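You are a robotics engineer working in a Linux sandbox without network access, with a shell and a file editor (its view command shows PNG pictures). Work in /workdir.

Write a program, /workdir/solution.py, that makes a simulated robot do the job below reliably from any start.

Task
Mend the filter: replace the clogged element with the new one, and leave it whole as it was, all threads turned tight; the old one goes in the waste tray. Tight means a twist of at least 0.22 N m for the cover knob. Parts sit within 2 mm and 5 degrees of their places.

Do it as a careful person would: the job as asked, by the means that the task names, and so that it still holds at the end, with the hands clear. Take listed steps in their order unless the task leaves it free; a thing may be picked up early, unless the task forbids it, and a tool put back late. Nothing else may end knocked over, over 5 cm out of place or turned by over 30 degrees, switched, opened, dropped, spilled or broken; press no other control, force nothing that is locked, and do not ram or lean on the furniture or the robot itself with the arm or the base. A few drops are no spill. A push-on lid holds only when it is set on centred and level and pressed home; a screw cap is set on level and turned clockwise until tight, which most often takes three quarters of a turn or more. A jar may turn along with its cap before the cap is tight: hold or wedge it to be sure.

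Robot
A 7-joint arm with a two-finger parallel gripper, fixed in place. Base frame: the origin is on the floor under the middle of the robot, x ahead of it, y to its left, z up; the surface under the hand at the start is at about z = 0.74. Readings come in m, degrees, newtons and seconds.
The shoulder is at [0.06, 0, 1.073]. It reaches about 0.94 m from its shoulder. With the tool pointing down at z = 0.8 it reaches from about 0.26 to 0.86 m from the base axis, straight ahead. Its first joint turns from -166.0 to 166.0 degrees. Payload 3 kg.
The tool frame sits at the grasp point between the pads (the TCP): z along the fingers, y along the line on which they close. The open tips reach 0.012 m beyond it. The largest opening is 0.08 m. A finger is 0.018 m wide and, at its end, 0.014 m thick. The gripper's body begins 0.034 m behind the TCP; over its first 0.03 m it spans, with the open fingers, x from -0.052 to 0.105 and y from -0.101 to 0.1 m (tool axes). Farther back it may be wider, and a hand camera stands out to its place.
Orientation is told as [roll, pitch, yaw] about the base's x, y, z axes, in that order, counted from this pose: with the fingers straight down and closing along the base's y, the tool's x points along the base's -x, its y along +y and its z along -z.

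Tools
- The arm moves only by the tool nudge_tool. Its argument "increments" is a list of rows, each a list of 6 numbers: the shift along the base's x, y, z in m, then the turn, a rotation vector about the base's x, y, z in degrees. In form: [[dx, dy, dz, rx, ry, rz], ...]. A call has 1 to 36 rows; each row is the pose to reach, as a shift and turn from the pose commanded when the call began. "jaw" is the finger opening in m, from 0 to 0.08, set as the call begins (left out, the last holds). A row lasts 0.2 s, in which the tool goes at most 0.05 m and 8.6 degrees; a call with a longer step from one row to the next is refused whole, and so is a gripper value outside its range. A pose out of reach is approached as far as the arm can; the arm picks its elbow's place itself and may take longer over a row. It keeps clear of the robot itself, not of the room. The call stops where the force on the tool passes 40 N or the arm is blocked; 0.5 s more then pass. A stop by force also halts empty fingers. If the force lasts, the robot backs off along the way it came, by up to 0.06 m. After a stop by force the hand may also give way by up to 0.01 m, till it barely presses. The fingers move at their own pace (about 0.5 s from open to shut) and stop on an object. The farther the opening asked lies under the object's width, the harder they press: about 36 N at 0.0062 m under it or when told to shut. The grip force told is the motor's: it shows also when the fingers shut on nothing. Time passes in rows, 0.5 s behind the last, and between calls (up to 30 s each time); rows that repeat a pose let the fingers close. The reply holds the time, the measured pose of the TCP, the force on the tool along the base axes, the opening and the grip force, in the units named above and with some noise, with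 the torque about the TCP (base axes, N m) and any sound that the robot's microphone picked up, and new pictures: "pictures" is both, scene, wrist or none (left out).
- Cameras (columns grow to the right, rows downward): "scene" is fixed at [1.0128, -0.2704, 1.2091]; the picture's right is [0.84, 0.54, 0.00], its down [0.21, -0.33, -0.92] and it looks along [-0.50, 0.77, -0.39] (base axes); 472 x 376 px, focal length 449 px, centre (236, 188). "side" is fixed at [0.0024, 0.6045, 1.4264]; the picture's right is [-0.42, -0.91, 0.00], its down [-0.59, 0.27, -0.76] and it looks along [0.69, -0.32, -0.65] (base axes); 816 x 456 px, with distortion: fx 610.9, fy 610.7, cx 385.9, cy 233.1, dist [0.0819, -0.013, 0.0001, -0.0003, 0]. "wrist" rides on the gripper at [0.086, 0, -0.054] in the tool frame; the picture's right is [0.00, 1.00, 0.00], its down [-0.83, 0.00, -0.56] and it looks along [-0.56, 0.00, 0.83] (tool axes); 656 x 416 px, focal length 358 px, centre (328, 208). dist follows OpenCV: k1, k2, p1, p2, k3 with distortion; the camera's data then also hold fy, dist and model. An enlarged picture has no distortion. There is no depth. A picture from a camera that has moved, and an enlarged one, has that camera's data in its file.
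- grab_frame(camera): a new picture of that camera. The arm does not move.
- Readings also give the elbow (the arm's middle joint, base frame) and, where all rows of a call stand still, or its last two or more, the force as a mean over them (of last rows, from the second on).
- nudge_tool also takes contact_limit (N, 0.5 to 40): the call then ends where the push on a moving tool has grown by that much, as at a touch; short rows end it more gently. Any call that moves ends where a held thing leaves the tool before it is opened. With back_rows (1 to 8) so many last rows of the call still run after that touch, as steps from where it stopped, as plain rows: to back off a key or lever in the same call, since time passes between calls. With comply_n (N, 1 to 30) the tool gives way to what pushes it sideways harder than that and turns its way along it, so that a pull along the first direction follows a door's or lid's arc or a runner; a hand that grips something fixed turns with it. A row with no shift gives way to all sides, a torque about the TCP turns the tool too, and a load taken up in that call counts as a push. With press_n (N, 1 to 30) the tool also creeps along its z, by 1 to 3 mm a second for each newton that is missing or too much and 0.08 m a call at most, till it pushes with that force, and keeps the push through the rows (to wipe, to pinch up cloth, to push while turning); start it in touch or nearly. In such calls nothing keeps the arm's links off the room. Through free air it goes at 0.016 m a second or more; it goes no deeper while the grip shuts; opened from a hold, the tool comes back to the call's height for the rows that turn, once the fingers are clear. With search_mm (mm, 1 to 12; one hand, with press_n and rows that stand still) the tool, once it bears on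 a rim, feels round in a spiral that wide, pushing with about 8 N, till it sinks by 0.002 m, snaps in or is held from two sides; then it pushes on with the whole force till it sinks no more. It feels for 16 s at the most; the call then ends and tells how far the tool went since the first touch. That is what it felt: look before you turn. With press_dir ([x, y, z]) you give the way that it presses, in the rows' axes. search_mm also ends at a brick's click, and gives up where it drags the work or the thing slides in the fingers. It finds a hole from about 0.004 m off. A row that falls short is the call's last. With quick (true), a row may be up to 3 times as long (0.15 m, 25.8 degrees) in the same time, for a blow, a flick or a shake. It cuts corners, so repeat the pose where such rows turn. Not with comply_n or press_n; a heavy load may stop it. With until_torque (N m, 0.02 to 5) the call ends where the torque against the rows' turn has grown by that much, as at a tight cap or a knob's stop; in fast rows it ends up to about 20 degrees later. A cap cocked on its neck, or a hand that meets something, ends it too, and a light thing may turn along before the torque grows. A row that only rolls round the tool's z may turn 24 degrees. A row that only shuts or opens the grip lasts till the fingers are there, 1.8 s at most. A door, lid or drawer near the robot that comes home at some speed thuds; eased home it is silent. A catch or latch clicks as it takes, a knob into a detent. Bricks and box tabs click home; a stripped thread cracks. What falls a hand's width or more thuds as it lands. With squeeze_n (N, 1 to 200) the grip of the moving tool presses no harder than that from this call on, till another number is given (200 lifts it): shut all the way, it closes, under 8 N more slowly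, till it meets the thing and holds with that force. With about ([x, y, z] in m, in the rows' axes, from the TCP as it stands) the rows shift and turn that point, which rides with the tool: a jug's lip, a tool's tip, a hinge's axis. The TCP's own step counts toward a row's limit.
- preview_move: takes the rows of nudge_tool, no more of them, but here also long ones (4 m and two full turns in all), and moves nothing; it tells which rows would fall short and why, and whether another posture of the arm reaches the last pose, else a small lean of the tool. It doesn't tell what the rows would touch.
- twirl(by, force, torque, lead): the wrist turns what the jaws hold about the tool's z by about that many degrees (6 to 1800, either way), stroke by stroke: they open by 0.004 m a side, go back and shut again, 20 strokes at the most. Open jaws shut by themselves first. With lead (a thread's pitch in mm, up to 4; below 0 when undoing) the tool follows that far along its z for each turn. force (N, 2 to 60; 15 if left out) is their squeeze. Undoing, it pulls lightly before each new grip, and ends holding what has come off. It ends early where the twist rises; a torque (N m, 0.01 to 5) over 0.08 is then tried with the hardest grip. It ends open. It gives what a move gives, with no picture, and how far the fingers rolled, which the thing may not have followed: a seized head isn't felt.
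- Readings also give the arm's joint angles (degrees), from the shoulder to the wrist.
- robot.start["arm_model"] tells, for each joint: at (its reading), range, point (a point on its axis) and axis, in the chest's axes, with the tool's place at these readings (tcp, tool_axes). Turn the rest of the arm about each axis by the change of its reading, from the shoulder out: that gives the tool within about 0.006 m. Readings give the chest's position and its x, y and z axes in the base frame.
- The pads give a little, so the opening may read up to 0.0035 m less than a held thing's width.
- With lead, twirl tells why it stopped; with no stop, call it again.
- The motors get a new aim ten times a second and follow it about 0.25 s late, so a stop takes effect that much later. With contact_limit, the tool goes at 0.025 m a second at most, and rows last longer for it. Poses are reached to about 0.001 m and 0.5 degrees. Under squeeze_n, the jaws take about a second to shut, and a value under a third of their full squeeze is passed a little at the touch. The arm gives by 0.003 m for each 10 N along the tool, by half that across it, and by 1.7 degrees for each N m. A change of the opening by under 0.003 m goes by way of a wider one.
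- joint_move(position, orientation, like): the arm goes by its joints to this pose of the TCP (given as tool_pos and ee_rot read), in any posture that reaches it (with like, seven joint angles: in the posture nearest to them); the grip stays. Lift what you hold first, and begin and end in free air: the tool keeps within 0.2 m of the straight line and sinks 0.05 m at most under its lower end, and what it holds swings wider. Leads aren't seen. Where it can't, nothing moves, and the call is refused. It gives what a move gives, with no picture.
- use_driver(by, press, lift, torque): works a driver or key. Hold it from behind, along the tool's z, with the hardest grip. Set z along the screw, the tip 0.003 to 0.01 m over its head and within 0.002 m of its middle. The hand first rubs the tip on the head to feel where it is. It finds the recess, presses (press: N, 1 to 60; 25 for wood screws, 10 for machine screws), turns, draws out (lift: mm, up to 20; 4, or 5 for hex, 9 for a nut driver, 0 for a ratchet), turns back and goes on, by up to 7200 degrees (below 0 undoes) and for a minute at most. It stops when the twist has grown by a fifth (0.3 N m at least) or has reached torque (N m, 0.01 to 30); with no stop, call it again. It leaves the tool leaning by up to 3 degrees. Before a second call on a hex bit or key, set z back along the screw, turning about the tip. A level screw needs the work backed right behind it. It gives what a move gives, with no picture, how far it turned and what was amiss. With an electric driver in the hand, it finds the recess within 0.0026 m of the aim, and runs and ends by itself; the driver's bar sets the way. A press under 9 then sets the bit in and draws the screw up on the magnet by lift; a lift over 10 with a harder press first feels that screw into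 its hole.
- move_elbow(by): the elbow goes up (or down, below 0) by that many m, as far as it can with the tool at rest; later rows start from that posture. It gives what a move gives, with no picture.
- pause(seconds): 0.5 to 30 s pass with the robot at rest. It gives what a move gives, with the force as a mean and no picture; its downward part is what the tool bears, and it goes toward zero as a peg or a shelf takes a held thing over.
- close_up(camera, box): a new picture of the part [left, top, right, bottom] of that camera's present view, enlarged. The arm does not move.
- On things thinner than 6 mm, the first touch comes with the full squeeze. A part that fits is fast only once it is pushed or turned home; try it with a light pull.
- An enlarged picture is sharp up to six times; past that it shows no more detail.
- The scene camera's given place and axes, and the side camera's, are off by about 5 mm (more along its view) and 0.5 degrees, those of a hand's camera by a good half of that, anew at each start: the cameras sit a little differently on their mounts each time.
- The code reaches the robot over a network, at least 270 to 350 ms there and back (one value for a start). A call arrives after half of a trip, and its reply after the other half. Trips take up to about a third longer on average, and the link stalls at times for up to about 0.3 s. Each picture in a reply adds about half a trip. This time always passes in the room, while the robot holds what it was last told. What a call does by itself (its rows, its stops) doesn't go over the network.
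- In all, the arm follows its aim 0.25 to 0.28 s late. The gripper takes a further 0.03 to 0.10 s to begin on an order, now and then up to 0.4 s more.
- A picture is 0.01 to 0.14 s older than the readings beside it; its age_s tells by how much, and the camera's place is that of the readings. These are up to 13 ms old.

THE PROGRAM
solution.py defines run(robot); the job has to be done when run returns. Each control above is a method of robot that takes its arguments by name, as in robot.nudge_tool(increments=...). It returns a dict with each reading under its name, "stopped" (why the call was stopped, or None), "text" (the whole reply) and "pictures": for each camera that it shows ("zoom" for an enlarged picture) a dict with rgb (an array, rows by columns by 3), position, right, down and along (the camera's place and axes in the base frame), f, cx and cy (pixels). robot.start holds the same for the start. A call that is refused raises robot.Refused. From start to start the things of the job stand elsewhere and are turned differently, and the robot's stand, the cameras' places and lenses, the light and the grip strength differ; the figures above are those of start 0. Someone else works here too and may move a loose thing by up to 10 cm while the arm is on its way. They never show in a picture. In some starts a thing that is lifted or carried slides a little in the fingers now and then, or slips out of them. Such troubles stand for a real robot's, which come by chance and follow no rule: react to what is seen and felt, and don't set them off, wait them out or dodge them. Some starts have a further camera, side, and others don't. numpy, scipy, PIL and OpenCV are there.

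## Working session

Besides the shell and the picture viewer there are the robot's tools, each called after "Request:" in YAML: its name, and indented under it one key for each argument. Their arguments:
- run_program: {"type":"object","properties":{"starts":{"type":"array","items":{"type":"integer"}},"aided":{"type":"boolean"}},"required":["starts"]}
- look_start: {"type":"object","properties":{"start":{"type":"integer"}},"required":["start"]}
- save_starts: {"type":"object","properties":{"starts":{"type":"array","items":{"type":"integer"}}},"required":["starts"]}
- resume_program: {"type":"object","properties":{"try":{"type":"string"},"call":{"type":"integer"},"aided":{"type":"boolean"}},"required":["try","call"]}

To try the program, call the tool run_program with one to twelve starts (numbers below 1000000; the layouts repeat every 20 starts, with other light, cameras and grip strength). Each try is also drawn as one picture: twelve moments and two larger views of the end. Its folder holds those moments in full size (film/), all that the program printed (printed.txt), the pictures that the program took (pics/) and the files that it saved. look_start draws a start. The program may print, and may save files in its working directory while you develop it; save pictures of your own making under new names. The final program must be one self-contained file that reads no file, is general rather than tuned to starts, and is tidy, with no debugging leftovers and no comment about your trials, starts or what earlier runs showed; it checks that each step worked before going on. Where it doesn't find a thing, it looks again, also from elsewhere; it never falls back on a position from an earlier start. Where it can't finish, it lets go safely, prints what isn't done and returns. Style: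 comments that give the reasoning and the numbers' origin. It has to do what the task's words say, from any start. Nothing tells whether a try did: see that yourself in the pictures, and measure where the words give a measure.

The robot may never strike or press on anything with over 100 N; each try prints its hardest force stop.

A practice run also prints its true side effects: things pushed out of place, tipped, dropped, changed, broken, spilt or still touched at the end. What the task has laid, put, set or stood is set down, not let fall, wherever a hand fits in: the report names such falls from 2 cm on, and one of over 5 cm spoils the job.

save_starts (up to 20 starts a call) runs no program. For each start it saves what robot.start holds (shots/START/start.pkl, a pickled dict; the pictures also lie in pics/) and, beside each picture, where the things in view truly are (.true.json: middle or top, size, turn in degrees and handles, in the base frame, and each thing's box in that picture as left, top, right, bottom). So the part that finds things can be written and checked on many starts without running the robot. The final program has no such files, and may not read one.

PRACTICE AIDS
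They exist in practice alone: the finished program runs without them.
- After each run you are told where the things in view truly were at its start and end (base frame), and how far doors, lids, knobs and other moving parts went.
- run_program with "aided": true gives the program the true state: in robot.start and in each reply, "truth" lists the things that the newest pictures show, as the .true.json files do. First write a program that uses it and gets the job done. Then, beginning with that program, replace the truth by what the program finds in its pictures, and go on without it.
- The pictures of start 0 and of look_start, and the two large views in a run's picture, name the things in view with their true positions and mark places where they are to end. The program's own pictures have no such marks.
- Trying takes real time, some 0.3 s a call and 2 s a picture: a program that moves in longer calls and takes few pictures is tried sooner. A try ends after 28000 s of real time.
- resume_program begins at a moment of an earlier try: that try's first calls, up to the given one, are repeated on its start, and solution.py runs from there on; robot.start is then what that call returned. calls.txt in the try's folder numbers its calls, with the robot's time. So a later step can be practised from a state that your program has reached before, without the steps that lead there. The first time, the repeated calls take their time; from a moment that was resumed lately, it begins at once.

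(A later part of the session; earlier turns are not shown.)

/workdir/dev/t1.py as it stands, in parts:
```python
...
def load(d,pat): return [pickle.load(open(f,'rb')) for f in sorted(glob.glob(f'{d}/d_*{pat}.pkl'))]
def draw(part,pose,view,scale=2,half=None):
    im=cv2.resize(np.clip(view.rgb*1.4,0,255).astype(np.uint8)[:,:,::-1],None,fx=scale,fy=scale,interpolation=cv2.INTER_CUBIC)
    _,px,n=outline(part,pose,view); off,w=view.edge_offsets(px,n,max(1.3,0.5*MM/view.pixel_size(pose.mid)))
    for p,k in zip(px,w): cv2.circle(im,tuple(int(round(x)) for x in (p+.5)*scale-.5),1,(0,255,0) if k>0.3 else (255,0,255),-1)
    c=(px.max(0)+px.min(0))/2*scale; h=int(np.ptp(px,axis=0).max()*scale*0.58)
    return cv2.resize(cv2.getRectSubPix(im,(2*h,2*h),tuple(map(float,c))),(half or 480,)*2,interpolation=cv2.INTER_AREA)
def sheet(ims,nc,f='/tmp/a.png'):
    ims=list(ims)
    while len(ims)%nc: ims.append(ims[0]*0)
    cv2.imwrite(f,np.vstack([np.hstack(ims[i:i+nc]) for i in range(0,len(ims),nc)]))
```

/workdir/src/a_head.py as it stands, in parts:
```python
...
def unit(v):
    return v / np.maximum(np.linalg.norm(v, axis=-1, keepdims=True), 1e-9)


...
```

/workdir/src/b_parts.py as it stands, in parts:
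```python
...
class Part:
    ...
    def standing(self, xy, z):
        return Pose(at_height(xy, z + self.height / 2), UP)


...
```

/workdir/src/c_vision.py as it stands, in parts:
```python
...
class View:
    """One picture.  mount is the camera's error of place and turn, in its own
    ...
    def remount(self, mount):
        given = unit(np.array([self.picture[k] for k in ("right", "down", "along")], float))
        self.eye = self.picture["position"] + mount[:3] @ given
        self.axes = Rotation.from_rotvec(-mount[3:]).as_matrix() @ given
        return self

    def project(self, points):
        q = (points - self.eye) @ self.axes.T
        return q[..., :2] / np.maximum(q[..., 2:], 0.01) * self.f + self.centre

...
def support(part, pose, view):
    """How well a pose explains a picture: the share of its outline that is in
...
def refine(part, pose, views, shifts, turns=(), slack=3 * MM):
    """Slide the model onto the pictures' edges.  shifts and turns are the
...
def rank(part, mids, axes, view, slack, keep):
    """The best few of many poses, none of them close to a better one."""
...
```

```bash
cd /workdir; ls dev; cat dev/t1.py; cat dev/t2.py; cat dev/mont.py; cat runs/011_start3/printed.txt | cut -c1-220 | head -150
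```

```text
dump.py
geo.py
hough.py
lib0.py
mont.py
t1.py
t2.py
vis0.py
import sys,pickle,glob; 
exec(''.join(open(f'/workdir/src/{f}.py').read() for f in ['a_head','b_parts','c_vision']))
def load(d,pat): return [pickle.load(open(f,'rb')) for f in sorted(glob.glob(f'{d}/d_*{pat}.pkl'))]
def draw(part,pose,view,scale=2,half=None):
    im=cv2.resize(np.clip(view.rgb*1.4,0,255).astype(np.uint8)[:,:,::-1],None,fx=scale,fy=scale,interpolation=cv2.INTER_CUBIC)
    _,px,n=outline(part,pose,view); off,w=view.edge_offsets(px,n,max(1.3,0.5*MM/view.pixel_size(pose.mid)))
    for p,k in zip(px,w): cv2.circle(im,tuple(int(round(x)) for x in (p+.5)*scale-.5),1,(0,255,0) if k>0.3 else (255,0,255),-1)
    c=(px.max(0)+px.min(0))/2*scale; h=int(np.ptp(px,axis=0).max()*scale*0.58)
    return cv2.resize(cv2.getRectSubPix(im,(2*h,2*h),tuple(map(float,c))),(half or 480,)*2,interpolation=cv2.INTER_AREA)
def sheet(ims,nc,f='/tmp/a.png'):
    ims=list(ims)
    while len(ims)%nc: ims.append(ims[0]*0)
    cv2.imwrite(f,np.vstack([np.hstack(ims[i:i+nc]) for i in range(0,len(ims),nc)]))
exec(open('/workdir/dev/t1.py').read())
D='/workdir/runs/010_start1'; m=np.load('/tmp/m1.npy'); ims=[]
X,Y,Z=np.eye(3)
for tag,i,key,part,xy,z in [('cal',6,'zoom',KNOB,(0.5899,-0.0495),0.818),('cal',6,'zoom',COVER,(0.5899,-0.0495),0.77),('cover_up',1,'zoom',COVER,None,0.74),('new_up',0,'zoom',NEW,(0.473,0.144),0.74),('cover_open',0,'pic',COVER,(0.5899,-0.0495),0.77),('knob_open',0,'pic',KNOB,(0.5899,-0.0495),0.818),('new_held',0,'pic',NEW,(0.473,0.144),0.74),('old_on',0,'zoom',OLD,(0.5899,-0.0495),0.754)]:
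    d=load(D,tag)[i]; v=View(d[key],m); xy=xy or d['truth']['filter cover']['centre']
    p0=part.standing(xy,z); p=refine(part,p0,[v],[X*.003,Y*.003],slack=0.0015)
    print(tag,np.round((p.mid-p0.mid)*1000,2),np.round(support(part,p,v),2),round(v.faint,4)); ims.append(draw(part,p,v))
sheet(ims,4)
import sys,cv2,numpy as np
out=sys.argv[1]; nc=int(sys.argv[2]); sc=float(sys.argv[3]); fs=sys.argv[4:]
ims=[]
for f in fs:
    i=cv2.imread(f); i=cv2.resize(i,None,fx=sc,fy=sc,interpolation=cv2.INTER_AREA) if sc!=1 else i
    cv2.putText(i,'/'.join(f.replace('/pics','').split('/')[-2:])[:-4],(3,12),0,0.4,(0,255,255),1); ims.append(i)
H=max(i.shape[0] for i in ims);W=max(i.shape[1] for i in ims)
o=np.zeros((H*((len(ims)+nc-1)//nc),W*nc,3),np.uint8)
for k,i in enumerate(ims): o[H*(k//nc):H*(k//nc)+i.shape[0],W*(k%nc):W*(k%nc)+i.shape[1]]=i
cv2.imwrite(out,o)
nudge go [ 0.54 -0.05  1.06] 2.8 [0.541, -0.0491, 1.0606] [-0.1, 0.1, 0.0] F [0.1, -0.2, -0.1] w 0.0801 0.0 |  
nudge pose [ 0.5553 -0.05    0.9356] 5.2 [0.555, -0.0498, 0.9356] [0.2, -15.1, 0.0] F [-0.9, 0.3, -0.2] w 0.0801 0.0 |  
nudge pose [ 0.4902 -0.05    0.9053] 10.7 [0.4904, -0.0496, 0.9059] [-0.2, -45.5, 0.2] F [-0.4, 0.2, 0.1] w 0.0801 0.1 |  
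nudge pose [ 0.5553 -0.05    0.9356] 13.8 [0.5546, -0.0494, 0.9364] [0.2, -14.8, -0.2] F [-1.1, 1.0, -0.5] w 0.0801 0.1 |  
nudge pose [ 0.5907 -0.048   0.9315] 17.9 [0.5909, -0.0481, 0.9314] [0.3, 0.1, 70.0] F [-0.5, -0.7, 0.9] w 0.0801 0.1 |  
nudge pose [ 0.6414 -0.05    0.9097] 22.2 [0.6416, -0.0496, 0.9097] [0.2, 25.0, 0.1] F [0.1, -1.0, 0.0] w 0.0801 0.1 |  
nudge pose [ 0.5907 -0.052   0.9315] 26.3 [0.5906, -0.0523, 0.931] [0.1, 0.0, -70.1] F [-0.5, -0.2, -0.4] w 0.0801 0.1 |  
nudge pose [ 0.5921 -0.05    0.9315] 30.5 [0.5922, -0.0501, 0.9315] [-0.1, -0.1, 0.2] F [0.1, -0.5, -0.5] w 0.0801 0.1 |  
nudge go [ 0.59 -0.05  0.95] 34.6 [0.5903, -0.0505, 0.9498] [-0.1, 0.1, 80.1] F [1.0, -0.3, 0.0] w 0.0801 0.0 |  
nudge pose [ 0.588  -0.0493  0.9315] 37.8 [0.5886, -0.0491, 0.9321] [-0.1, 0.0, 160.0] F [-0.1, 0.3, -0.8] w 0.0801 0.0 |  
nudge go [ 0.59 -0.05  0.95] 42.0 [0.5905, -0.0511, 0.9501] [0.1, 0.0, 79.8] F [0.1, 0.6, 0.4] w 0.0801 0.1 |  
nudge go [ 0.59 -0.05  0.9 ] 45.0 [0.5903, -0.0492, 0.9005] [-0.2, 0.1, -0.1] F [-1.4, 0.0, 0.6] w 0.0801 0.0 |  
nudge go [ 0.5898 -0.0506  0.86  ] 48.1 [0.5897, -0.051, 0.8599] [-0.2, 0.1, 0.1] F [0.3, 0.4, 0.3] w 0.0801 0.1 |  
nudge go [ 0.59   -0.0499  0.84  ] 50.2 [0.5905, -0.0502, 0.8395] [-0.2, 0.1, 0.1] F [-0.6, -0.2, 0.1] w 0.0801 0.0 |  
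twirl  115.9 [0.5901, -0.0498, 0.8434] [0.4, 0.3, -129.5] F [-0.4, 0.7, 0.8] w 0.0545 0.0 |  ['mean force: [0.22, 0.17, 0.11]', 'fingers rolled: -950.0', 'strokes: 6']
twirl  190.3 [0.5899, -0.0501, 0.8462] [-0.7, 0.6, -129.4] F [-1.3, 0.0, -0.2] w 0.0545 0.0 |  ['mean force: [-0.04, 0.03, 0.25]', 'fingers rolled: -900.0', 'strokes: 6']
twirl  221.2 [0.5905, -0.0503, 0.8529] [0.0, 0.0, -139.3] F [-0.4, -0.4, -1.1] w 0.0356 30.2 | it has come off its thread and is still held ['fingers rolled: -350.0', 'strokes: 3']
nudge go [ 0.59  -0.05   0.875] 223.1 [0.5901, -0.05, 0.8749] [0.0, 0.0, -139.3] F [0.1, 0.4, 0.1] w 0.0356 29.9 |  
nudge go [ 0.59  -0.05   0.875] 230.0 [0.5899, -0.0503, 0.8746] [0.0, -0.1, 0.2] F [0.2, -0.2, -0.9] w 0.0356 29.9 |  
nudge go [0.46  0.03  0.875] 232.2 [0.4595, 0.0295, 0.875] [0.0, -0.1, 0.3] F [0.2, -0.5, -1.3] w 0.0356 29.9 |  
nudge go [0.46  0.03  0.783] 233.7 [0.4599, 0.0298, 0.7834] [-0.1, -0.2, 0.4] F [0.0, 1.0, -0.1] w 0.0356 30.4 |  
nudge go [0.46  0.03  0.748] 236.8 [0.4598, 0.0296, 0.7623] [0.0, -0.1, 0.3] F [-0.2, -0.7, 0.0] w 0.0356 29.7 | stopped in row 9: the force on the tool changed by as much as was asked; the commanded pose now lies on the
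nudge still {'jaw': 0.08} 238.5 [0.4598, 0.0296, 0.7623] [0.0, -0.1, 0.3] F [-0.8, -0.3, 0.1] w 0.0801 0.1 |  ['mean force: [0.16, -0.08, 0.1]']
nudge go [0.46 0.03 0.9 ] 240.2 [0.46, 0.0312, 0.8989] [-0.1, -0.2, 0.3] F [-0.4, -0.4, 0.3] w 0.0801 0.1 |  
nudge pose [0.346  0.03   0.8704] 245.3 [0.3453, 0.0307, 0.8706] [0.0, -25.2, 0.0] F [-0.5, -0.3, -0.9] w 0.0801 0.1 |  
nudge go [0.46 0.03 0.92] 248.9 [0.4603, 0.0317, 0.9203] [-0.2, 0.3, -0.1] F [0.4, -0.4, -0.1] w 0.0801 0.0 |  
nudge pose [ 0.5553 -0.05    0.9206] 250.8 [0.5557, -0.0496, 0.9213] [0.2, -15.0, -0.3] F [0.9, 0.2, -1.2] w 0.0801 0.1 |  
nudge pose [ 0.4902 -0.05    0.8903] 254.6 [0.49, -0.0501, 0.8891] [0.0, -45.2, -0.1] F [-0.7, -0.4, -0.4] w 0.0801 0.1 |  
nudge pose [ 0.5553 -0.05    0.9206] 258.3 [0.5551, -0.0504, 0.92] [0.1, -15.1, -0.1] F [0.1, 0.2, 0.0] w 0.0801 0.1 |  
nudge pose [ 0.5907 -0.048   0.9165] 262.6 [0.5907, -0.0474, 0.9152] [0.1, -0.3, 70.1] F [0.3, 1.1, 0.2] w 0.0801 0.2 |  
nudge pose [ 0.6414 -0.05    0.8947] 266.7 [0.6411, -0.05, 0.8945] [-0.2, 24.7, -0.4] F [0.5, 0.6, -0.7] w 0.0801 0.0 |  
nudge pose [ 0.5907 -0.052   0.9165] 270.8 [0.5907, -0.0527, 0.9148] [0.0, -0.1, -70.4] F [0.8, 0.5, -0.9] w 0.0801 0.0 |  
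nudge pose [ 0.5921 -0.05    0.9165] 275.0 [0.592, -0.0505, 0.9152] [0.0, 0.1, 0.2] F [0.9, 0.1, -0.3] w 0.0801 0.1 |  
nudge go [ 0.59 -0.05  0.9 ] 277.1 [0.5904, -0.0503, 0.8982] [0.0, 0.2, -0.1] F [0.1, 0.1, -0.6] w 0.0801 0.0 |  
nudge go [ 0.5897 -0.0498  0.85  ] 280.7 [0.5902, -0.0503, 0.8489] [0.0, 0.1, -0.1] F [0.2, -0.8, -0.8] w 0.0801 0.0 |  
nudge go [ 0.5896 -0.0496  0.83  ] 282.7 [0.5894, -0.0496, 0.8294] [0.0, 0.1, -0.1] F [0.2, 0.1, -0.4] w 0.0801 0.1 |  
nudge go [ 0.59   -0.0499  0.808 ] 284.8 [0.59, -0.0499, 0.807] [0.0, 0.1, -0.1] F [-1.2, -0.1, -0.4] w 0.0801 0.1 |  
nudge still {'jaw': 0, 'squeeze_n': 30} 287.8 [0.5902, -0.0499, 0.8071] [0.0, -0.2, -0.2] F [-0.8, 0.0, 0.3] w 0.0593 30.3 |  ['mean force: [-0.14, -0.16, 0.41]']
nudge go [ 0.59 -0.05  0.89] 292.7 [0.5895, -0.0502, 0.889] [0.0, -0.2, -0.2] F [0.9, 0.0, -2.0] w 0.0593 29.7 |  
nudge go [ 0.46 -0.13  0.89] 294.9 [0.459, -0.1305, 0.8879] [0.1, -0.2, -0.2] F [0.1, -0.3, -1.0] w 0.0593 30.1 |  
nudge go [ 0.46  -0.13   0.798] 296.4 [0.4593, -0.1305, 0.7971] [0.0, -0.2, -0.3] F [0.6, -0.9, -1.1] w 0.0593 29.9 |  
nudge go [ 0.46  -0.13   0.763] 299.6 [0.4597, -0.1305, 0.7767] [0.0, -0.2, -0.2] F [0.0, -0.2, -1.3] w 0.0593 29.7 | stopped in row 9: the force on the tool changed by as much as was asked; the commanded pose now lies o
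nudge still {'jaw': 0.08} 301.3 [0.4598, -0.1304, 0.7766] [0.0, -0.2, -0.2] F [-0.2, 0.0, -0.4] w 0.08 0.0 |  ['mean force: [0.24, 0.18, -0.28]']
nudge go [ 0.46 -0.13  0.9 ] 303.0 [0.4598, -0.1293, 0.8997] [0.0, -0.3, -0.3] F [-0.6, 0.2, -0.5] w 0.08 0.0 |  
nudge pose [ 0.5553 -0.05    0.9106] 304.9 [0.5553, -0.0493, 0.9111] [-0.2, -14.8, 0.0] F [0.7, 0.6, -0.8] w 0.08 0.1 |  
nudge pose [ 0.4902 -0.05    0.8803] 308.1 [0.49, -0.049, 0.8806] [-0.4, -45.0, 0.3] F [-1.3, 0.3, 0.2] w 0.08 0.0 |  
nudge pose [ 0.5553 -0.05    0.9106] 311.4 [0.5554, -0.05, 0.9104] [-0.2, -14.8, 0.1] F [0.2, 0.0, 0.3] w 0.08 0.1 |  
nudge pose [ 0.5907 -0.048   0.9065] 315.6 [0.5906, -0.0482, 0.9069] [-0.1, 0.0, 70.2] F [-0.9, 1.4, -0.5] w 0.08 0.1 |  
nudge pose [ 0.6414 -0.05    0.8847] 319.8 [0.6419, -0.0497, 0.8852] [0.0, 25.3, -0.1] F [-0.1, -1.1, -0.2] w 0.08 0.2 |  
nudge pose [ 0.5907 -0.052   0.9065] 323.9 [0.5913, -0.0517, 0.9075] [0.4, 0.0, -69.9] F [0.7, -0.3, -0.1] w 0.08 0.0 |  
nudge pose [ 0.5921 -0.05    0.9065] 328.0 [0.5924, -0.0496, 0.9071] [0.2, 0.2, 0.2] F [1.7, -0.3, 0.2] w 0.08 0.0 |  
nudge go [ 0.59 -0.05  0.9 ] 330.1 [0.5902, -0.0501, 0.9004] [0.2, 0.3, 0.1] F [0.4, -0.1, -0.3] w 0.08 0.1 |  
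nudge pose [0.5393 0.167  0.8956] 332.6 [0.5388, 0.1671, 0.8964] [0.0, -15.0, -0.1] F [0.6, 0.5, 0.4] w 0.08 0.0 |  
nudge pose [0.4742 0.167  0.8653] 336.6 [0.4743, 0.1675, 0.8652] [-0.1, -45.1, 0.2] F [-0.2, -0.8, -0.2] w 0.08 0.1 |  
nudge pose [0.5393 0.167  0.8956] 339.6 [0.5401, 0.1677, 0.8963] [-0.2, -14.8, 0.1] F [0.9, 0.4, -0.1] w 0.08 0.2 |  
nudge pose [0.5747 0.169  0.8915] 343.7 [0.5754, 0.1694, 0.8923] [0.1, 0.2, 70.1] F [1.1, 0.2, 0.3] w 0.08 0.0 |  
nudge pose [0.6254 0.167  0.8697] 347.9 [0.6255, 0.1672, 0.8702] [-0.3, 25.0, -0.1] F [0.0, -0.3, -0.3] w 0.08 0.0 |  
nudge pose [0.5747 0.165  0.8915] 352.0 [0.5746, 0.1652, 0.8918] [0.0, 0.1, -70.0] F [-1.1, 0.6, -0.3] w 0.08 0.0 |  
nudge pose [0.5761 0.167  0.8915] 356.2 [0.5763, 0.167, 0.8918] [0.3, 0.0, 0.2] F [-0.9, 0.1, -0.4] w 0.08 0.1 |  
nudge go [0.574 0.167 0.92 ] 358.3 [0.5746, 0.1677, 0.9202] [0.1, 0.1, 0.1] F [-1.3, 0.2, -0.8] w 0.08 0.2 |  
nudge pose [0.49 0.25 0.86] 360.2 [0.4908, 0.2498, 0.8598] [-0.1, 0.1, 0.0] F [0.0, 0.2, 0.1] w 0.08 0.1 |  
nudge pose [0.49 0.25 0.86] 361.7 [0.4906, 0.2503, 0.8597] [-0.1, -19.9, -0.1] F [-0.5, -0.6, 0.5] w 0.08 0.1 |  
nudge pose [0.49 0.25 0.8 ] 362.9 [0.4907, 0.251, 0.7996] [-0.2, -19.9, 0.0] F [-0.1, -0.2, 0.0] w 0.08 0.0 |  
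PROBE 0 -20
nudge pose [0.49  0.25  0.745] 368.9 [0.4909, 0.2503, 0.7547] [-0.1, -19.8, 0.0] F [0.1, 0.2, 0.0] w 0.08 0.0 | stopped in row 26: the force on the tool changed by as much as was asked; the commanded pose now lies on the
    [-70.9, -68.9, 119.3, 132.9, 104.0, 36.3, -26.9] [0.01, 0.02, -0.01]
nudge go [0.49 0.25 0.86] 370.9 [0.4892, 0.2491, 0.8607] [0.0, -19.8, 0.0] F [-0.3, 0.0, 0.8] w 0.08 0.0 |  
nudge pose [0.49 0.25 0.86] 372.4 [0.4895, 0.2501, 0.8598] [0.2, -0.1, 0.0] F [-0.3, 0.7, -0.1] w 0.08 0.0 |  
nudge pose [0.49 0.25 0.86] 373.5 [0.4897, 0.2499, 0.8602] [0.3, -0.2, -0.1] F [0.4, -0.3, -0.3] w 0.08 0.2 |  ['mean force: [-0.15, -0.24, -0.22]']
nudge pose [0.49 0.25 0.86] 375.4 [0.4891, 0.2494, 0.8601] [0.3, -30.1, 0.1] F [0.4, 0.8, 0.7] w 0.08 0.2 |  
nudge pose [0.49 0.25 0.8 ] 376.6 [0.4898, 0.2496, 0.8001] [0.2, -30.1, 0.1] F [-0.5, -0.9, 0.7] w 0.08 0.0 |  
PROBE 0 -30
nudge pose [0.49  0.25  0.745] 382.4 [0.4895, 0.2505, 0.7552] [0.2, -30.0, 0.1] F [0.0, -0.2, 0.1] w 0.08 0.0 | stopped in row 25: the force on the tool changed by as much as was asked; the commanded pose now lies on the
    [-66.3, -74.0, 120.9, 133.4, 118.5, 29.4, -32.6] [0.01, 0.0, 0.01]
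nudge go [0.49 0.25 0.86] 384.5 [0.4884, 0.2489, 0.8604] [0.2, -29.9, 0.1] F [-0.2, 0.3, -0.6] w 0.08 0.1 |  
nudge pose [0.49 0.25 0.86] 386.3 [0.4893, 0.2497, 0.8599] [-0.3, -0.2, 0.1] F [1.0, 1.6, 0.8] w 0.08 0.1 |  
nudge pose [0.49 0.25 0.86] 387.4 [0.4898, 0.2495, 0.8596] [-0.3, -0.2, 0.0] F [-0.1, -0.2, -0.1] w 0.08 0.0 |  ['mean force: [0.05, -0.23, 0.17]']
nudge pose [0.49 0.25 0.86] 389.5 [0.4896, 0.2495, 0.8601] [0.3, -40.3, -0.2] F [0.0, 0.0, -0.2] w 0.08 0.0 |  
nudge pose [0.49 0.25 0.8 ] 390.8 [0.4891, 0.249, 0.7986] [0.3, -40.2, -0.2] F [0.0, 0.1, 0.2] w 0.08 0.1 |  
PROBE 0 -40
nudge pose [0.49  0.25  0.745] 395.7 [0.4899, 0.25, 0.7641] [0.2, -40.1, 0.0] F [0.1, -0.9, 0.1] w 0.08 0.0 | stopped in row 20: the force on the tool changed by as much as was asked; the commanded pose now lies on the r
    [-61.3, -80.4, 121.4, 133.2, 131.3, 24.0, -36.2] [0.0, 0.0, -0.04]
nudge go [0.49 0.25 0.86] 397.7 [0.4903, 0.2502, 0.8593] [0.2, -40.0, 0.0] F [-0.3, 0.8, 0.1] w 0.08 0.1 |  
nudge pose [0.49 0.25 0.86] 399.7 [0.4898, 0.2498, 0.8594] [-0.4, -0.2, 0.3] F [-0.2, 0.3, -0.3] w 0.08 0.0 |  
nudge pose [0.49 0.25 0.86] 403.2 [0.4905, 0.2492, 0.8598] [-0.2, 0.0, 90.0] F [0.4, -0.4, 0.5] w 0.08 0.1 |  
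nudge pose [0.49 0.25 0.86] 405.5 [0.4902, 0.2497, 0.8601] [-0.5, 45.0, 89.6] F [0.1, -0.6, -0.8] w 0.08 0.0 |  
nudge pose [0.49 0.25 0.8 ] 406.8 [0.4902, 0.2494, 0.7998] [-0.5, 45.1, 89.6] F [-0.1, 0.6, 0.4] w 0.08 0.0 |  
PROBE 90 45
nudge pose [0.49  0.25  0.745] 412.6 [0.49, 0.2494, 0.7553] [-0.4, 44.9, 89.7] F [0.0, 0.3, 0.4] w 0.08 0.1 | stopped in row 25: the force on the tool changed by as much as was asked; the commanded pose now lies on the r
    [-78.9, -74.5, 118.6, 112.0, 33.7, 64.3, -69.3] [-0.04, 0.02, 0.01]
nudge go [0.49 0.25 0.86] 414.7 [0.49, 0.2497, 0.8601] [-0.5, 44.8, 89.6] F [0.0, 0.8, 0.2] w 0.08 0.0 |  
nudge pose [0.49 0.25 0.86] 416.9 [0.4901, 0.2505, 0.8605] [-0.3, 0.0, 90.4] F [-1.0, -0.4, 0.0] w 0.08 0.2 |  
nudge pose [0.49 0.25 0.86] 418.0 [0.4902, 0.2501, 0.8604] [-0.2, 0.1, 90.3] F [-0.8, 0.7, 0.1] w 0.08 0.1 |  ['mean force: [-0.05, -0.01, 0.05]']
nudge pose [0.49 0.25 0.86] 420.5 [0.4903, 0.2497, 0.8599] [-0.1, 54.9, 90.1] F [-0.7, 0.3, -0.5] w 0.08 0.1 |  
nudge pose [0.49 0.25 0.8 ] 421.8 [0.4902, 0.2502, 0.8004] [-0.2, 55.1, 90.1] F [0.1, -0.6, -0.9] w 0.08 0.0 |  
PROBE 90 55
nudge pose [0.49  0.25  0.745] 427.4 [0.49, 0.2506, 0.7564] [-0.1, 54.8, 90.2] F [0.5, 1.2, 0.4] w 0.08 0.0 | stopped in row 24: the force on the tool changed by as much as was asked; the commanded pose now lies on the r
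    [-79.4, -79.0, 118.6, 106.0, 27.0, 71.7, -65.3] [0.01, 0.02, 0.0]
nudge go [0.49 0.25 0.86] 429.5 [0.4901, 0.2494, 0.8603] [-0.1, 54.7, 90.2] F [-0.3, 0.3, 0.4] w 0.08 0.0 |  
nudge pose [0.49 0.25 0.86] 432.0 [0.4896, 0.2494, 0.8604] [0.1, 0.3, 90.3] F [-0.2, -0.5, -0.1] w 0.08 0.1 |  
nudge pose [0.49 0.25 0.86] 433.1 [0.4897, 0.2494, 0.8604] [0.2, 0.4, 90.3] F [-0.6, 0.6, 0.3] w 0.08 0.1 |  ['mean force: [0.36, 0.48, -0.08]']
nudge pose [0.49 0.25 0.86] 436.0 [0.49, 0.2493, 0.8595] [0.8, 65.2, 90.6] F [-0.2, 1.1, 0.8] w 0.08 0.1 |  
nudge pose [0.49 0.25 0.8 ] 437.2 [0.4905, 0.2499, 0.8] [0.7, 65.3, 90.5] F [0.0, -0.2, 0.5] w 0.08 0.2 |  
PROBE 90 65
nudge pose [0.49  0.25  0.745] 441.8 [0.4895, 0.2497, 0.7681] [0.8, 65.1, 90.6] F [-0.2, -0.2, -0.6] w 0.08 0.0 | stopped in row 19: the force on the tool changed by as much as was asked; the commanded pose now lies on t
    [-80.2, -82.7, 118.2, 100.3, 20.4, 80.1, -63.0] [-0.02, -0.02, 0.01]
nudge go [0.49 0.25 0.86] 443.8 [0.4902, 0.2502, 0.8606] [0.9, 64.9, 90.7] F [-0.7, 0.9, -0.2] w 0.08 0.1 |  
nudge pose [0.49 0.25 0.86] 446.6 [0.491, 0.25, 0.8605] [-0.4, 0.1, 89.7] F [0.3, 0.5, 0.5] w 0.08 0.1 |  
nudge pose [0.46 0.03 0.9 ] 450.1 [0.4609, 0.0307, 0.9001] [-0.1, 0.4, -0.1] F [-0.4, -0.4, 0.2] w 0.08 0.0 |  
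nudge pose [0.46 0.03 0.85] 451.6 [0.4597, 0.0302, 0.8504] [-0.1, -19.9, 0.1] F [-0.5, 0.2, 0.4] w 0.08 0.1 |  
nudge pose [0.46 0.03 0.76] 454.2 [0.4607, 0.0301, 0.7593] [-0.1, -19.8, 0.0] F [1.0, -0.1, 0.3] w 0.08 0.0 |  
nudge still {'jaw': 0, 'squeeze_n': 30} 456.5 [0.4607, 0.03, 0.7595] [-0.1, -19.8, 0.0] F [0.4, 0.3, 1.0] w 0.0354 30.0 |  ['mean force: [0.07, 0.2, -0.06]']
nudge go [0.46 0.03 0.85] 458.5 [0.4605, 0.0309, 0.8505] [-0.1, -19.7, 0.0] F [0.6, 0.3, -0.1] w 0.0354 29.9 |  
nudge pose [0.46 0.03 0.85] 462.2 [0.4601, 0.0298, 0.8502] [0.0, 0.0, 89.5] F [0.5, -0.1, -0.5] w 0.0354 29.8 |  
nudge pose [0.46 0.03 0.85] 464.6 [0.4606, 0.0293, 0.8501] [-0.2, 50.1, 89.8] F [-0.1, 0.5, -1.1] w 0.0354 30.5 |  
nudge go [0.46 0.03 0.8 ] 466.4 [0.4609, 0.0297, 0.8009] [-0.3, 50.0, 89.8] F [0.1, 0.4, 0.0] w 0.0354 30.4 |  
nudge go [0.46 0.03 0.75] 472.0 [0.4603, 0.0291, 0.7591] [-0.3, 50.0, 89.8] F [-0.5, 0.4, 0.3] w 0.0354 29.9 | stopped in row 23: the force on the tool changed by as much as was asked; the commanded pose now lies on the 
nudge still {'jaw': 0.08} 474.0 [0.4603, 0.0291, 0.7591] [-0.3, 50.0, 89.8] F [-0.3, -0.1, -0.4] w 0.08 0.0 |  ['mean force: [-0.09, -0.08, 0.03]']
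nudge go [0.46 0.03 0.88] 475.7 [0.4597, 0.031, 0.8794] [-0.3, 49.8, 89.8] F [1.1, 0.5, -0.3] w 0.08 0.1 |  
nudge pose [0.46 0.03 0.9 ] 478.4 [0.4593, 0.0305, 0.8999] [-0.1, 0.0, 90.0] F [-0.1, -0.4, -0.8] w 0.08 0.0 |  
     ['cover knob', [0.455, 0.031, 0.758], -179.0, 90, [0.736, 0.781]]
nudge pose [0.455  0.0199 0.9014] 480.0 [0.4548, 0.0211, 0.9008] [-0.1, 0.0, 90.0] F [-0.3, 0.4, -0.1] w 0.08 0.0 |  
nudge pose [0.444  0.0291 0.9014] 484.3 [0.4443, 0.0301, 0.9013] [0.0, 0.1, 9.9] F [0.7, 0.0, 0.4] w 0.08 0.0 |  
nudge pose [0.4512 0.0415 0.9014] 488.8 [0.4516, 0.0417, 0.901] [-0.2, 0.0, -70.0] F [-0.3, 0.5, -0.6] w 0.08 0.0 |  
     ['cover knob', [0.455, 0.031, 0.758], -179.0, 90, [0.736, 0.781]]
nudge pose [ 0.46 -0.13  0.9 ] 493.0 [0.461, -0.1291, 0.8999] [0.1, 0.2, 0.0] F [1.3, 0.3, 0.6] w 0.08 0.0 |  
nudge pose [ 0.46 -0.13  0.85] 494.5 [0.4602, -0.1296, 0.8508] [0.1, -19.8, -0.2] F [-0.7, -0.4, 0.0] w 0.08 0.1 |  
nudge pose [ 0.46  -0.13   0.775] 496.9 [0.4603, -0.1293, 0.774] [0.1, -19.8, -0.1] F [0.2, -0.2, -0.9] w 0.08 0.1 |  
nudge still {'jaw': 0, 'squeeze_n': 30} 499.4 [0.4602, -0.1293, 0.7743] [0.2, -19.8, -0.1] F [0.0, -0.8, -1.0] w 0.0593 30.1 |  ['mean force: [-0.22, 0.03, 0.08]']
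nudge go [ 0.46 -0.13  0.85] 501.2 [0.4603, -0.1292, 0.8505] [0.2, -19.8, -0.1] F [-0.1, -0.4, -1.1] w 0.0593 30.0 |  
nudge pose [ 0.46 -0.13  0.85] 504.9 [0.4602, -0.1292, 0.8505] [0.0, 0.5, 89.8] F [0.4, 0.3, -2.0] w 0.0593 30.1 |  
nudge pose [ 0.46 -0.13  0.85] 507.4 [0.4605, -0.1292, 0.8504] [-0.2, 50.2, 89.8] F [0.5, -1.0, -1.2] w 0.0593 30.1 |  
nudge go [ 0.46 -0.13  0.8 ] 509.2 [0.4598, -0.1294, 0.7996] [-0.2, 50.1, 89.8] F [-0.5, -0.2, -0.5] w 0.0593 30.0 |  
nudge go [ 0.46 -0.13  0.75] 512.6 [0.4602, -0.1291, 0.7793] [-0.2, 50.1, 89.8] F [0.9, -0.5, 0.7] w 0.0593 29.6 | stopped in row 13: the force on the tool changed by as much as was asked; the commanded pose now lies on 
nudge still {'jaw': 0.08} 514.5 [0.4602, -0.1291, 0.7793] [-0.2, 50.1, 89.8] F [0.3, 0.2, -0.4] w 0.08 0.2 |  ['mean force: [0.05, 0.01, 0.39]']
nudge go [ 0.46 -0.13  0.88] 516.0 [0.459, -0.1294, 0.88] [-0.2, 49.9, 89.8] F [0.7, -0.1, 0.1] w 0.08 0.0 |  
nudge pose [ 0.46 -0.13  0.9 ] 518.4 [0.4602, -0.1302, 0.9001] [0.2, 0.2, 90.3] F [0.5, 0.6, -0.6] w 0.08 0.1 |  
     ['filter cover', [0.452, -0.134, 0.77], -3.0, 90, [0.734, 0.806]]
nudge pose [ 0.452  -0.1451  0.9134] 520.0 [0.4522, -0.1441, 0.9131] [0.1, 0.2, 90.2] F [0.0, 0.7, 0.1] w 0.08 0.1 |  
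nudge pose [ 0.441  -0.1359  0.9134] 524.4 [0.4409, -0.1357, 0.9131] [-0.1, 0.2, 10.1] F [-0.7, -0.4, -0.2] w 0.08 0.0 |  
nudge pose [ 0.4482 -0.1235  0.9134] 528.7 [0.4486, -0.1239, 0.9131] [0.0, -0.2, -69.9] F [0.7, -0.6, -0.8] w 0.08 0.1 |  
     ['filter cover', [0.452, -0.134, 0.77], -3.0, 90, [0.734, 0.806]]
nudge pose [0.574 0.167 0.9  ] 533.0 [0.5741, 0.1669, 0.8991] [-0.1, 0.0, 0.1] F [-0.9, 0.7, 0.2] w 0.08 0.1 |  
nudge pose [0.574 0.167 0.85 ] 534.5 [0.5747, 0.1664, 0.85] [0.1, -19.8, 0.1] F [0.4, 0.4, 0.0] w 0.08 0.0 |  
nudge pose [0.574 0.167 0.77 ] 537.0 [0.5737, 0.1674, 0.7697] [0.1, -20.0, 0.1] F [0.4, -0.8, 0.4] w 0.08 0.0 |  
nudge still {'jaw': 0, 'squeeze_n': 30} 539.3 [0.5737, 0.1674, 0.7697] [0.1, -20.0, 0.1] F [0.4, -0.9, 0.8] w 0.0395 30.3 |  ['mean force: [0.07, 0.05, 0.07]']
nudge go [0.574 0.167 0.85 ] 541.0 [0.5728, 0.1668, 0.8493] [0.1, -19.9, 0.2] F [0.4, 1.0, -0.5] w 0.0395 29.3 |  
nudge pose [0.574 0.167 0.85 ] 544.7 [0.5745, 0.1666, 0.8495] [0.2, 0.0, 89.9] F [0.4, -0.4, 0.8] w 0.0395 29.4 |  
nudge pose [0.574 0.167 0.85 ] 547.2 [0.5743, 0.1669, 0.8493] [0.3, 50.3, 90.1] F [0.2, 0.1, -0.3] w 0.0395 30.4 |  
nudge go [0.574 0.167 0.8  ] 549.0 [0.5747, 0.1674, 0.7991] [0.3, 50.1, 90.1] F [0.3, 0.3, -1.0] w 0.0395 30.6 |  
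```

View /workdir/start0/pics/000_scene.png

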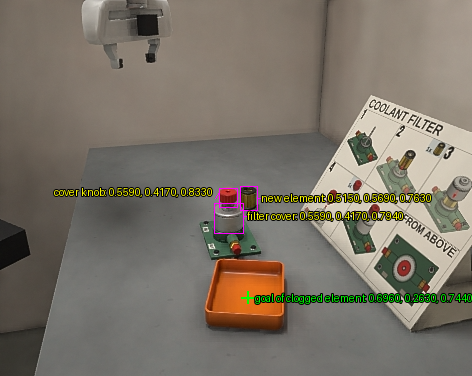

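View /workdir/start0/pics/000_wrist.png

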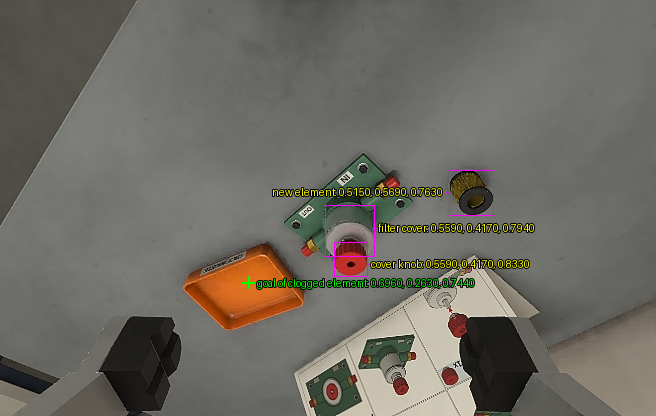

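```bash
cd /workdir; cat > dev/t3.py <<'E'
exec(open('/workdir/dev/t1.py').read())
D='/workdir/runs/011_start3'
ims=[]
for tag in ['cal','cover_on','old_on','new_up']:
    L=load(D,tag)
    for i in (1,3,4,6):
        z=L[i]['zoom']['rgb']; ims.append(cv2.resize(np.clip(z*1.3,0,255).astype(np.uint8)[:,:,::-1],(400,400),interpolation=cv2.INTER_AREA))
    print(z.shape, L[i]['zoom']['f'], {k:(v.get('centre'),v.get('size')) for k,v in L[i]['truth'].items()})
sheet(ims,4)
E
python3 dev/t3.py
```

```text
(416, 656, 3) 782.8 {'new element': ([0.574, 0.167, 0.763], [0.04, 0.04, 0.046]), 'filter cover': ([0.59, -0.05, 0.794], [0.06, 0.06, 0.048]), 'cover knob': ([0.59, -0.05, 0.833], [0.036, 0.036, 0.03]), 'waste tray inside': (None, [0.144, 0.114]), 'filter leaflet': ([0.911, -0.007, 0.873], [0.42, 0.193, 0.265]), 'waste tray': ([0.66, -0.381, 0.755], [0.15, 0.12, 0.03])}
(416, 656, 3) 782.8 {'new element': ([0.574, 0.167, 0.763], [0.04, 0.04, 0.046]), 'filter cover': ([0.59, -0.05, 0.794], [0.06, 0.06, 0.048]), 'cover knob': ([0.46, 0.03, 0.755], [0.036, 0.036, 0.03]), 'waste tray inside': (None, [0.144, 0.114]), 'filter leaflet': ([0.911, -0.007, 0.873], [0.42, 0.193, 0.265]), 'waste tray': ([0.66, -0.381, 0.755], [0.15, 0.12, 0.03])}
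(416, 656, 3) 782.8 {'new element': ([0.574, 0.167, 0.763], [0.04, 0.04, 0.046]), 'filter cover': ([0.46, -0.13, 0.764], [0.06, 0.06, 0.048]), 'cover knob': ([0.46, 0.03, 0.755], [0.036, 0.036, 0.03]), 'waste tray inside': (None, [0.144, 0.114]), 'filter leaflet': ([0.911, -0.007, 0.873], [0.42, 0.193, 0.265]), 'waste tray': ([0.66, -0.381, 0.755], [0.15, 0.12, 0.03]), 'clogged element': ([0.59, -0.05, 0.777], [0.04, 0.04, 0.046])}
(416, 656, 3) 787.0 {'new element': ([0.574, 0.167, 0.763], [0.04, 0.04, 0.046]), 'filter cover': ([0.46, -0.13, 0.764], [0.06, 0.06, 0.048]), 'cover knob': ([0.46, 0.03, 0.755], [0.036, 0.036, 0.03]), 'waste tray inside': (None, [0.144, 0.114]), 'filter leaflet': ([0.911, -0.007, 0.873], [0.42, 0.193, 0.265]), 'waste tray': ([0.66, -0.381, 0.755], [0.15, 0.12, 0.03]), 'clogged element': ([0.59, -0.05, 0.777], [0.04, 0.04, 0.046])}
```

View /tmp/a.png

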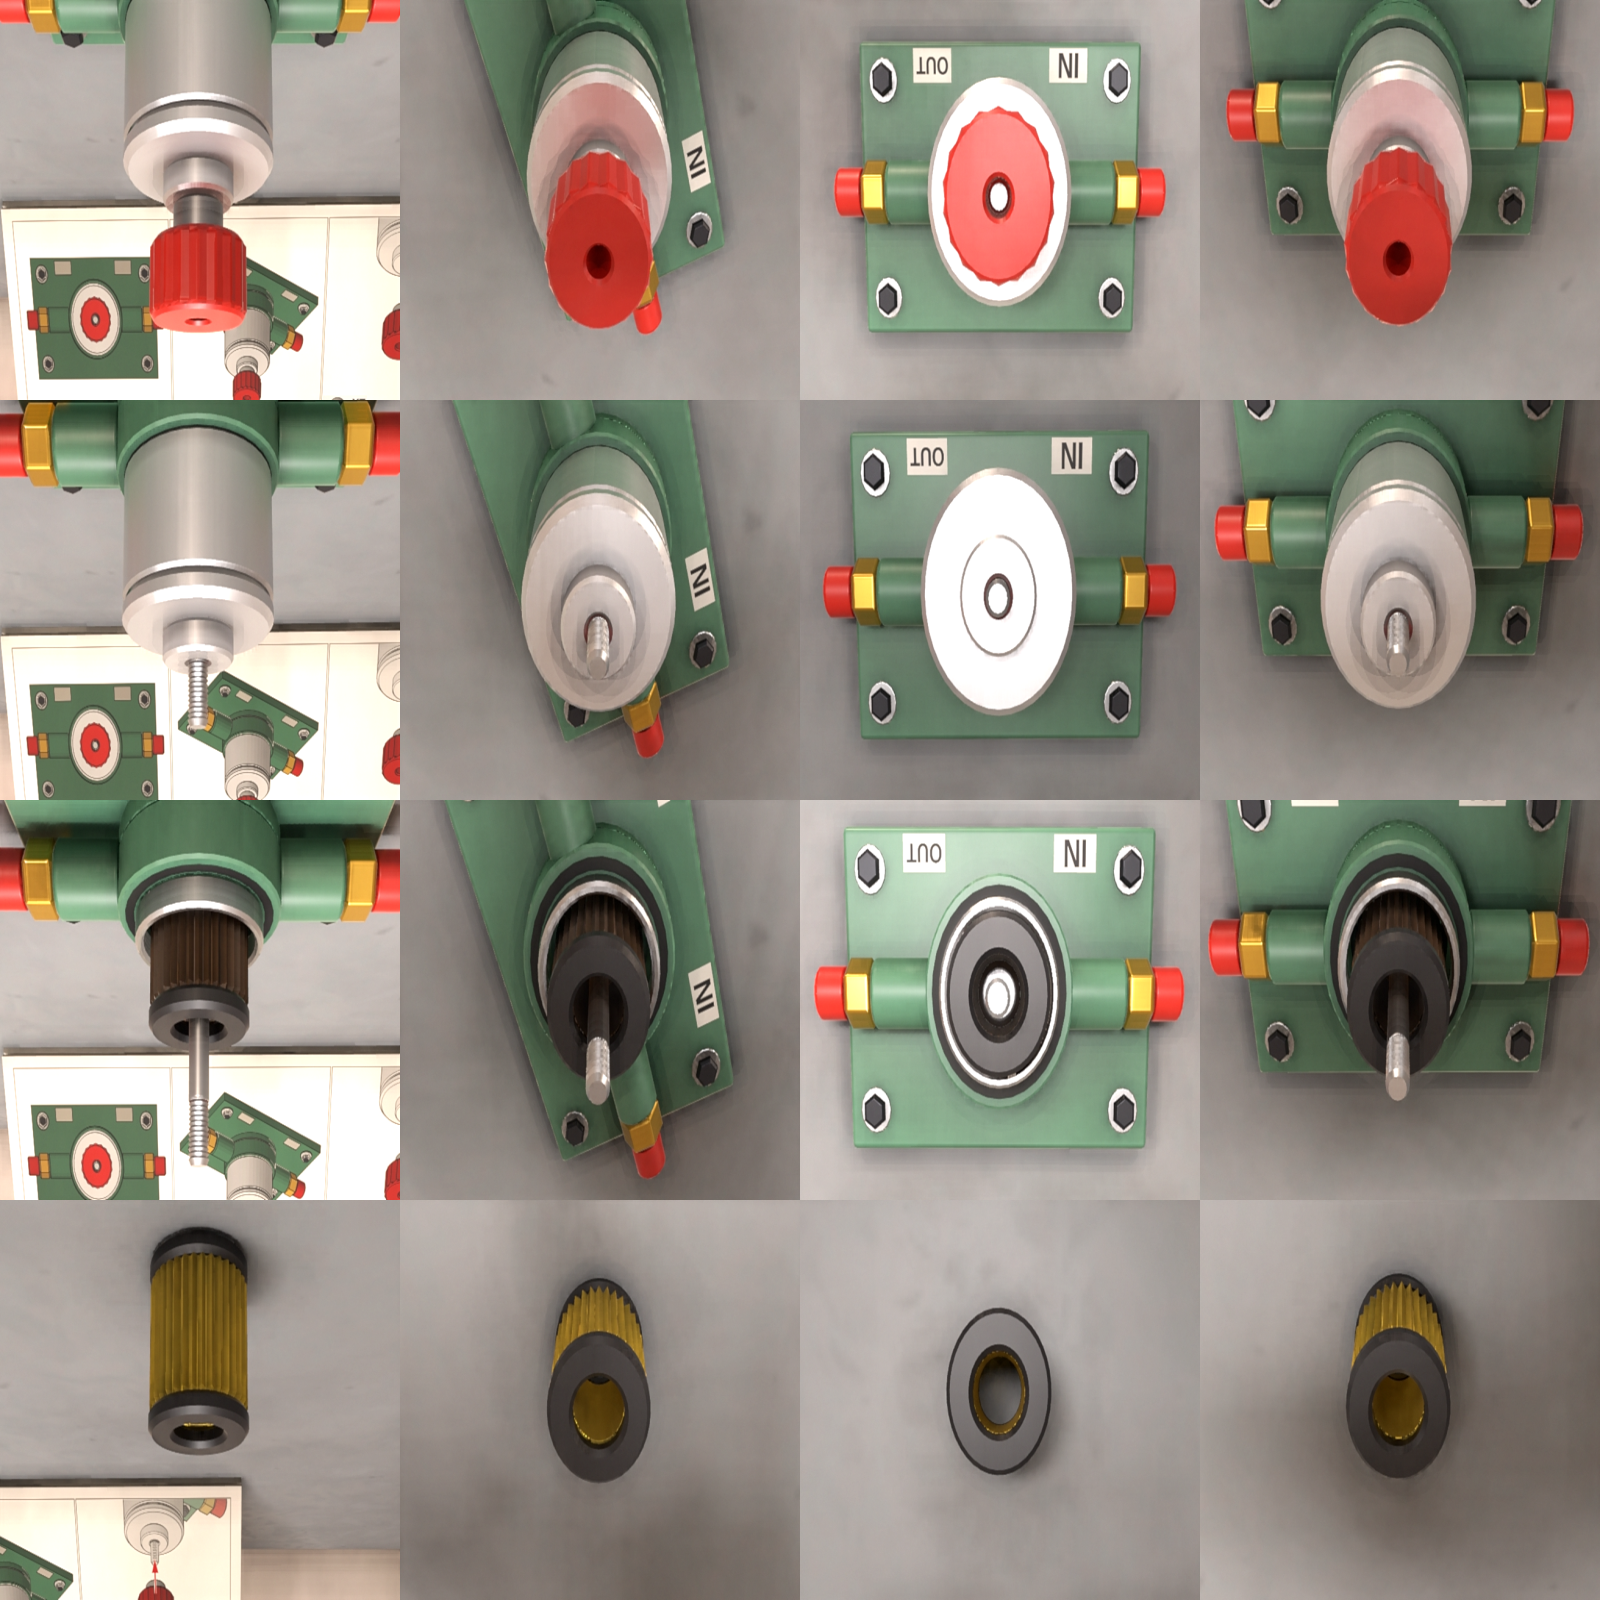

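```bash
cd /workdir; cat > dev/t4.py <<'E'
exec(open('/workdir/dev/t1.py').read())
D='/workdir/runs/011_start3'
# mount from the knob top hole + rim in the cal views, cover hole
c=np.array([0.5902,-0.0501])
def ringfit(items,x0,it=(3,2,1.5,1.2)):
    pass
V=[View(d['zoom']) for d in load(D,'cal')]
import itertools
def ringpts(view,c,r,z,n=60):
    a=np.linspace(0,2*np.pi,n,endpoint=False)
    P=np.c_[c[0]+r*np.cos(a),c[1]+r*np.sin(a),z+0*a]; T=np.c_[-np.sin(a),np.cos(a),0*a]
    px=view.project(P); w=unit(view.project(P+MM*T)-px); return px,np.c_[-w[:,1],w[:,0]]
ims=[]
# initial: per view 2D shift of the knob
obs=[]
for v in V:
    p0=KNOB.standing(c,0.818)
    lat=[v.axes[0]*.006,v.axes[1]*.006]
    cands=np.array([p0.mid+a*v.axes[0]+b*v.axes[1] for a in np.arange(-8,8.1,1)*MM for b in np.arange(-8,8.1,1)*MM])
    p=rank(KNOB,cands,np.tile(UP,(len(cands),1)),v,1*MM,1)[0]
    p=refine(KNOB,p,[v],lat,slack=1.5*MM); print(np.round((p.mid-p0.mid)*1000,1),np.round(support(KNOB,p,v),2))
    obs.append(v.project(p.mid)); ims.append(draw(KNOB,p,v,3,400))
def f(x):
    return np.r_[np.concatenate([v.remount(x[:6]).project(np.r_[x[6:8],0.833])-o for v,o in zip(V,obs)]),x[:3]/0.003*0.5,x[3:6]/0.005*0.5]
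s=least_squares(f,np.r_[np.zeros(6),c]); print(np.round(s.x[:3]*1000,2),np.degrees(s.x[3:6]).round(2),s.x[6:],np.round(s.fun,1))
np.save('/tmp/m3.npy',s.x[:6])
sheet(ims,4)
E
python3 dev/t4.py
```

```text
[-1.7 -0.6 -2. ] [1.   0.77 0.95]
[-0.5 -1.1 -2.6] [1.   0.67 0.74]
[-1.7 -0.4 -1.9] [1.   0.76 0.95]
[-0.2 -1.5 -1. ] [1.   0.81 0.95]
[-1.4 -0.4 -0.2] [1.   0.9  0.84]
[-2.2  1.7 -1.6] [1.   0.79 0.96]
[-2.3 -0.6 -1.6] [1.   0.76 0.96]
[ 1.6  1.  -0.8] [1.   0.79 0.95]
[ -0.1    2.38 -12.47] [-0.29  0.41 -0.05] [ 0.58970793 -0.0495168 ] [-0.1 -0.1  1.1 -0.2 -1.  -0.6 -0.4  0.6 -0.  -2.2  0.5  0.8  0.1  1.6
 -0.1 -0.  -0.   0.4 -2.1 -0.5  0.7 -0.1]
```

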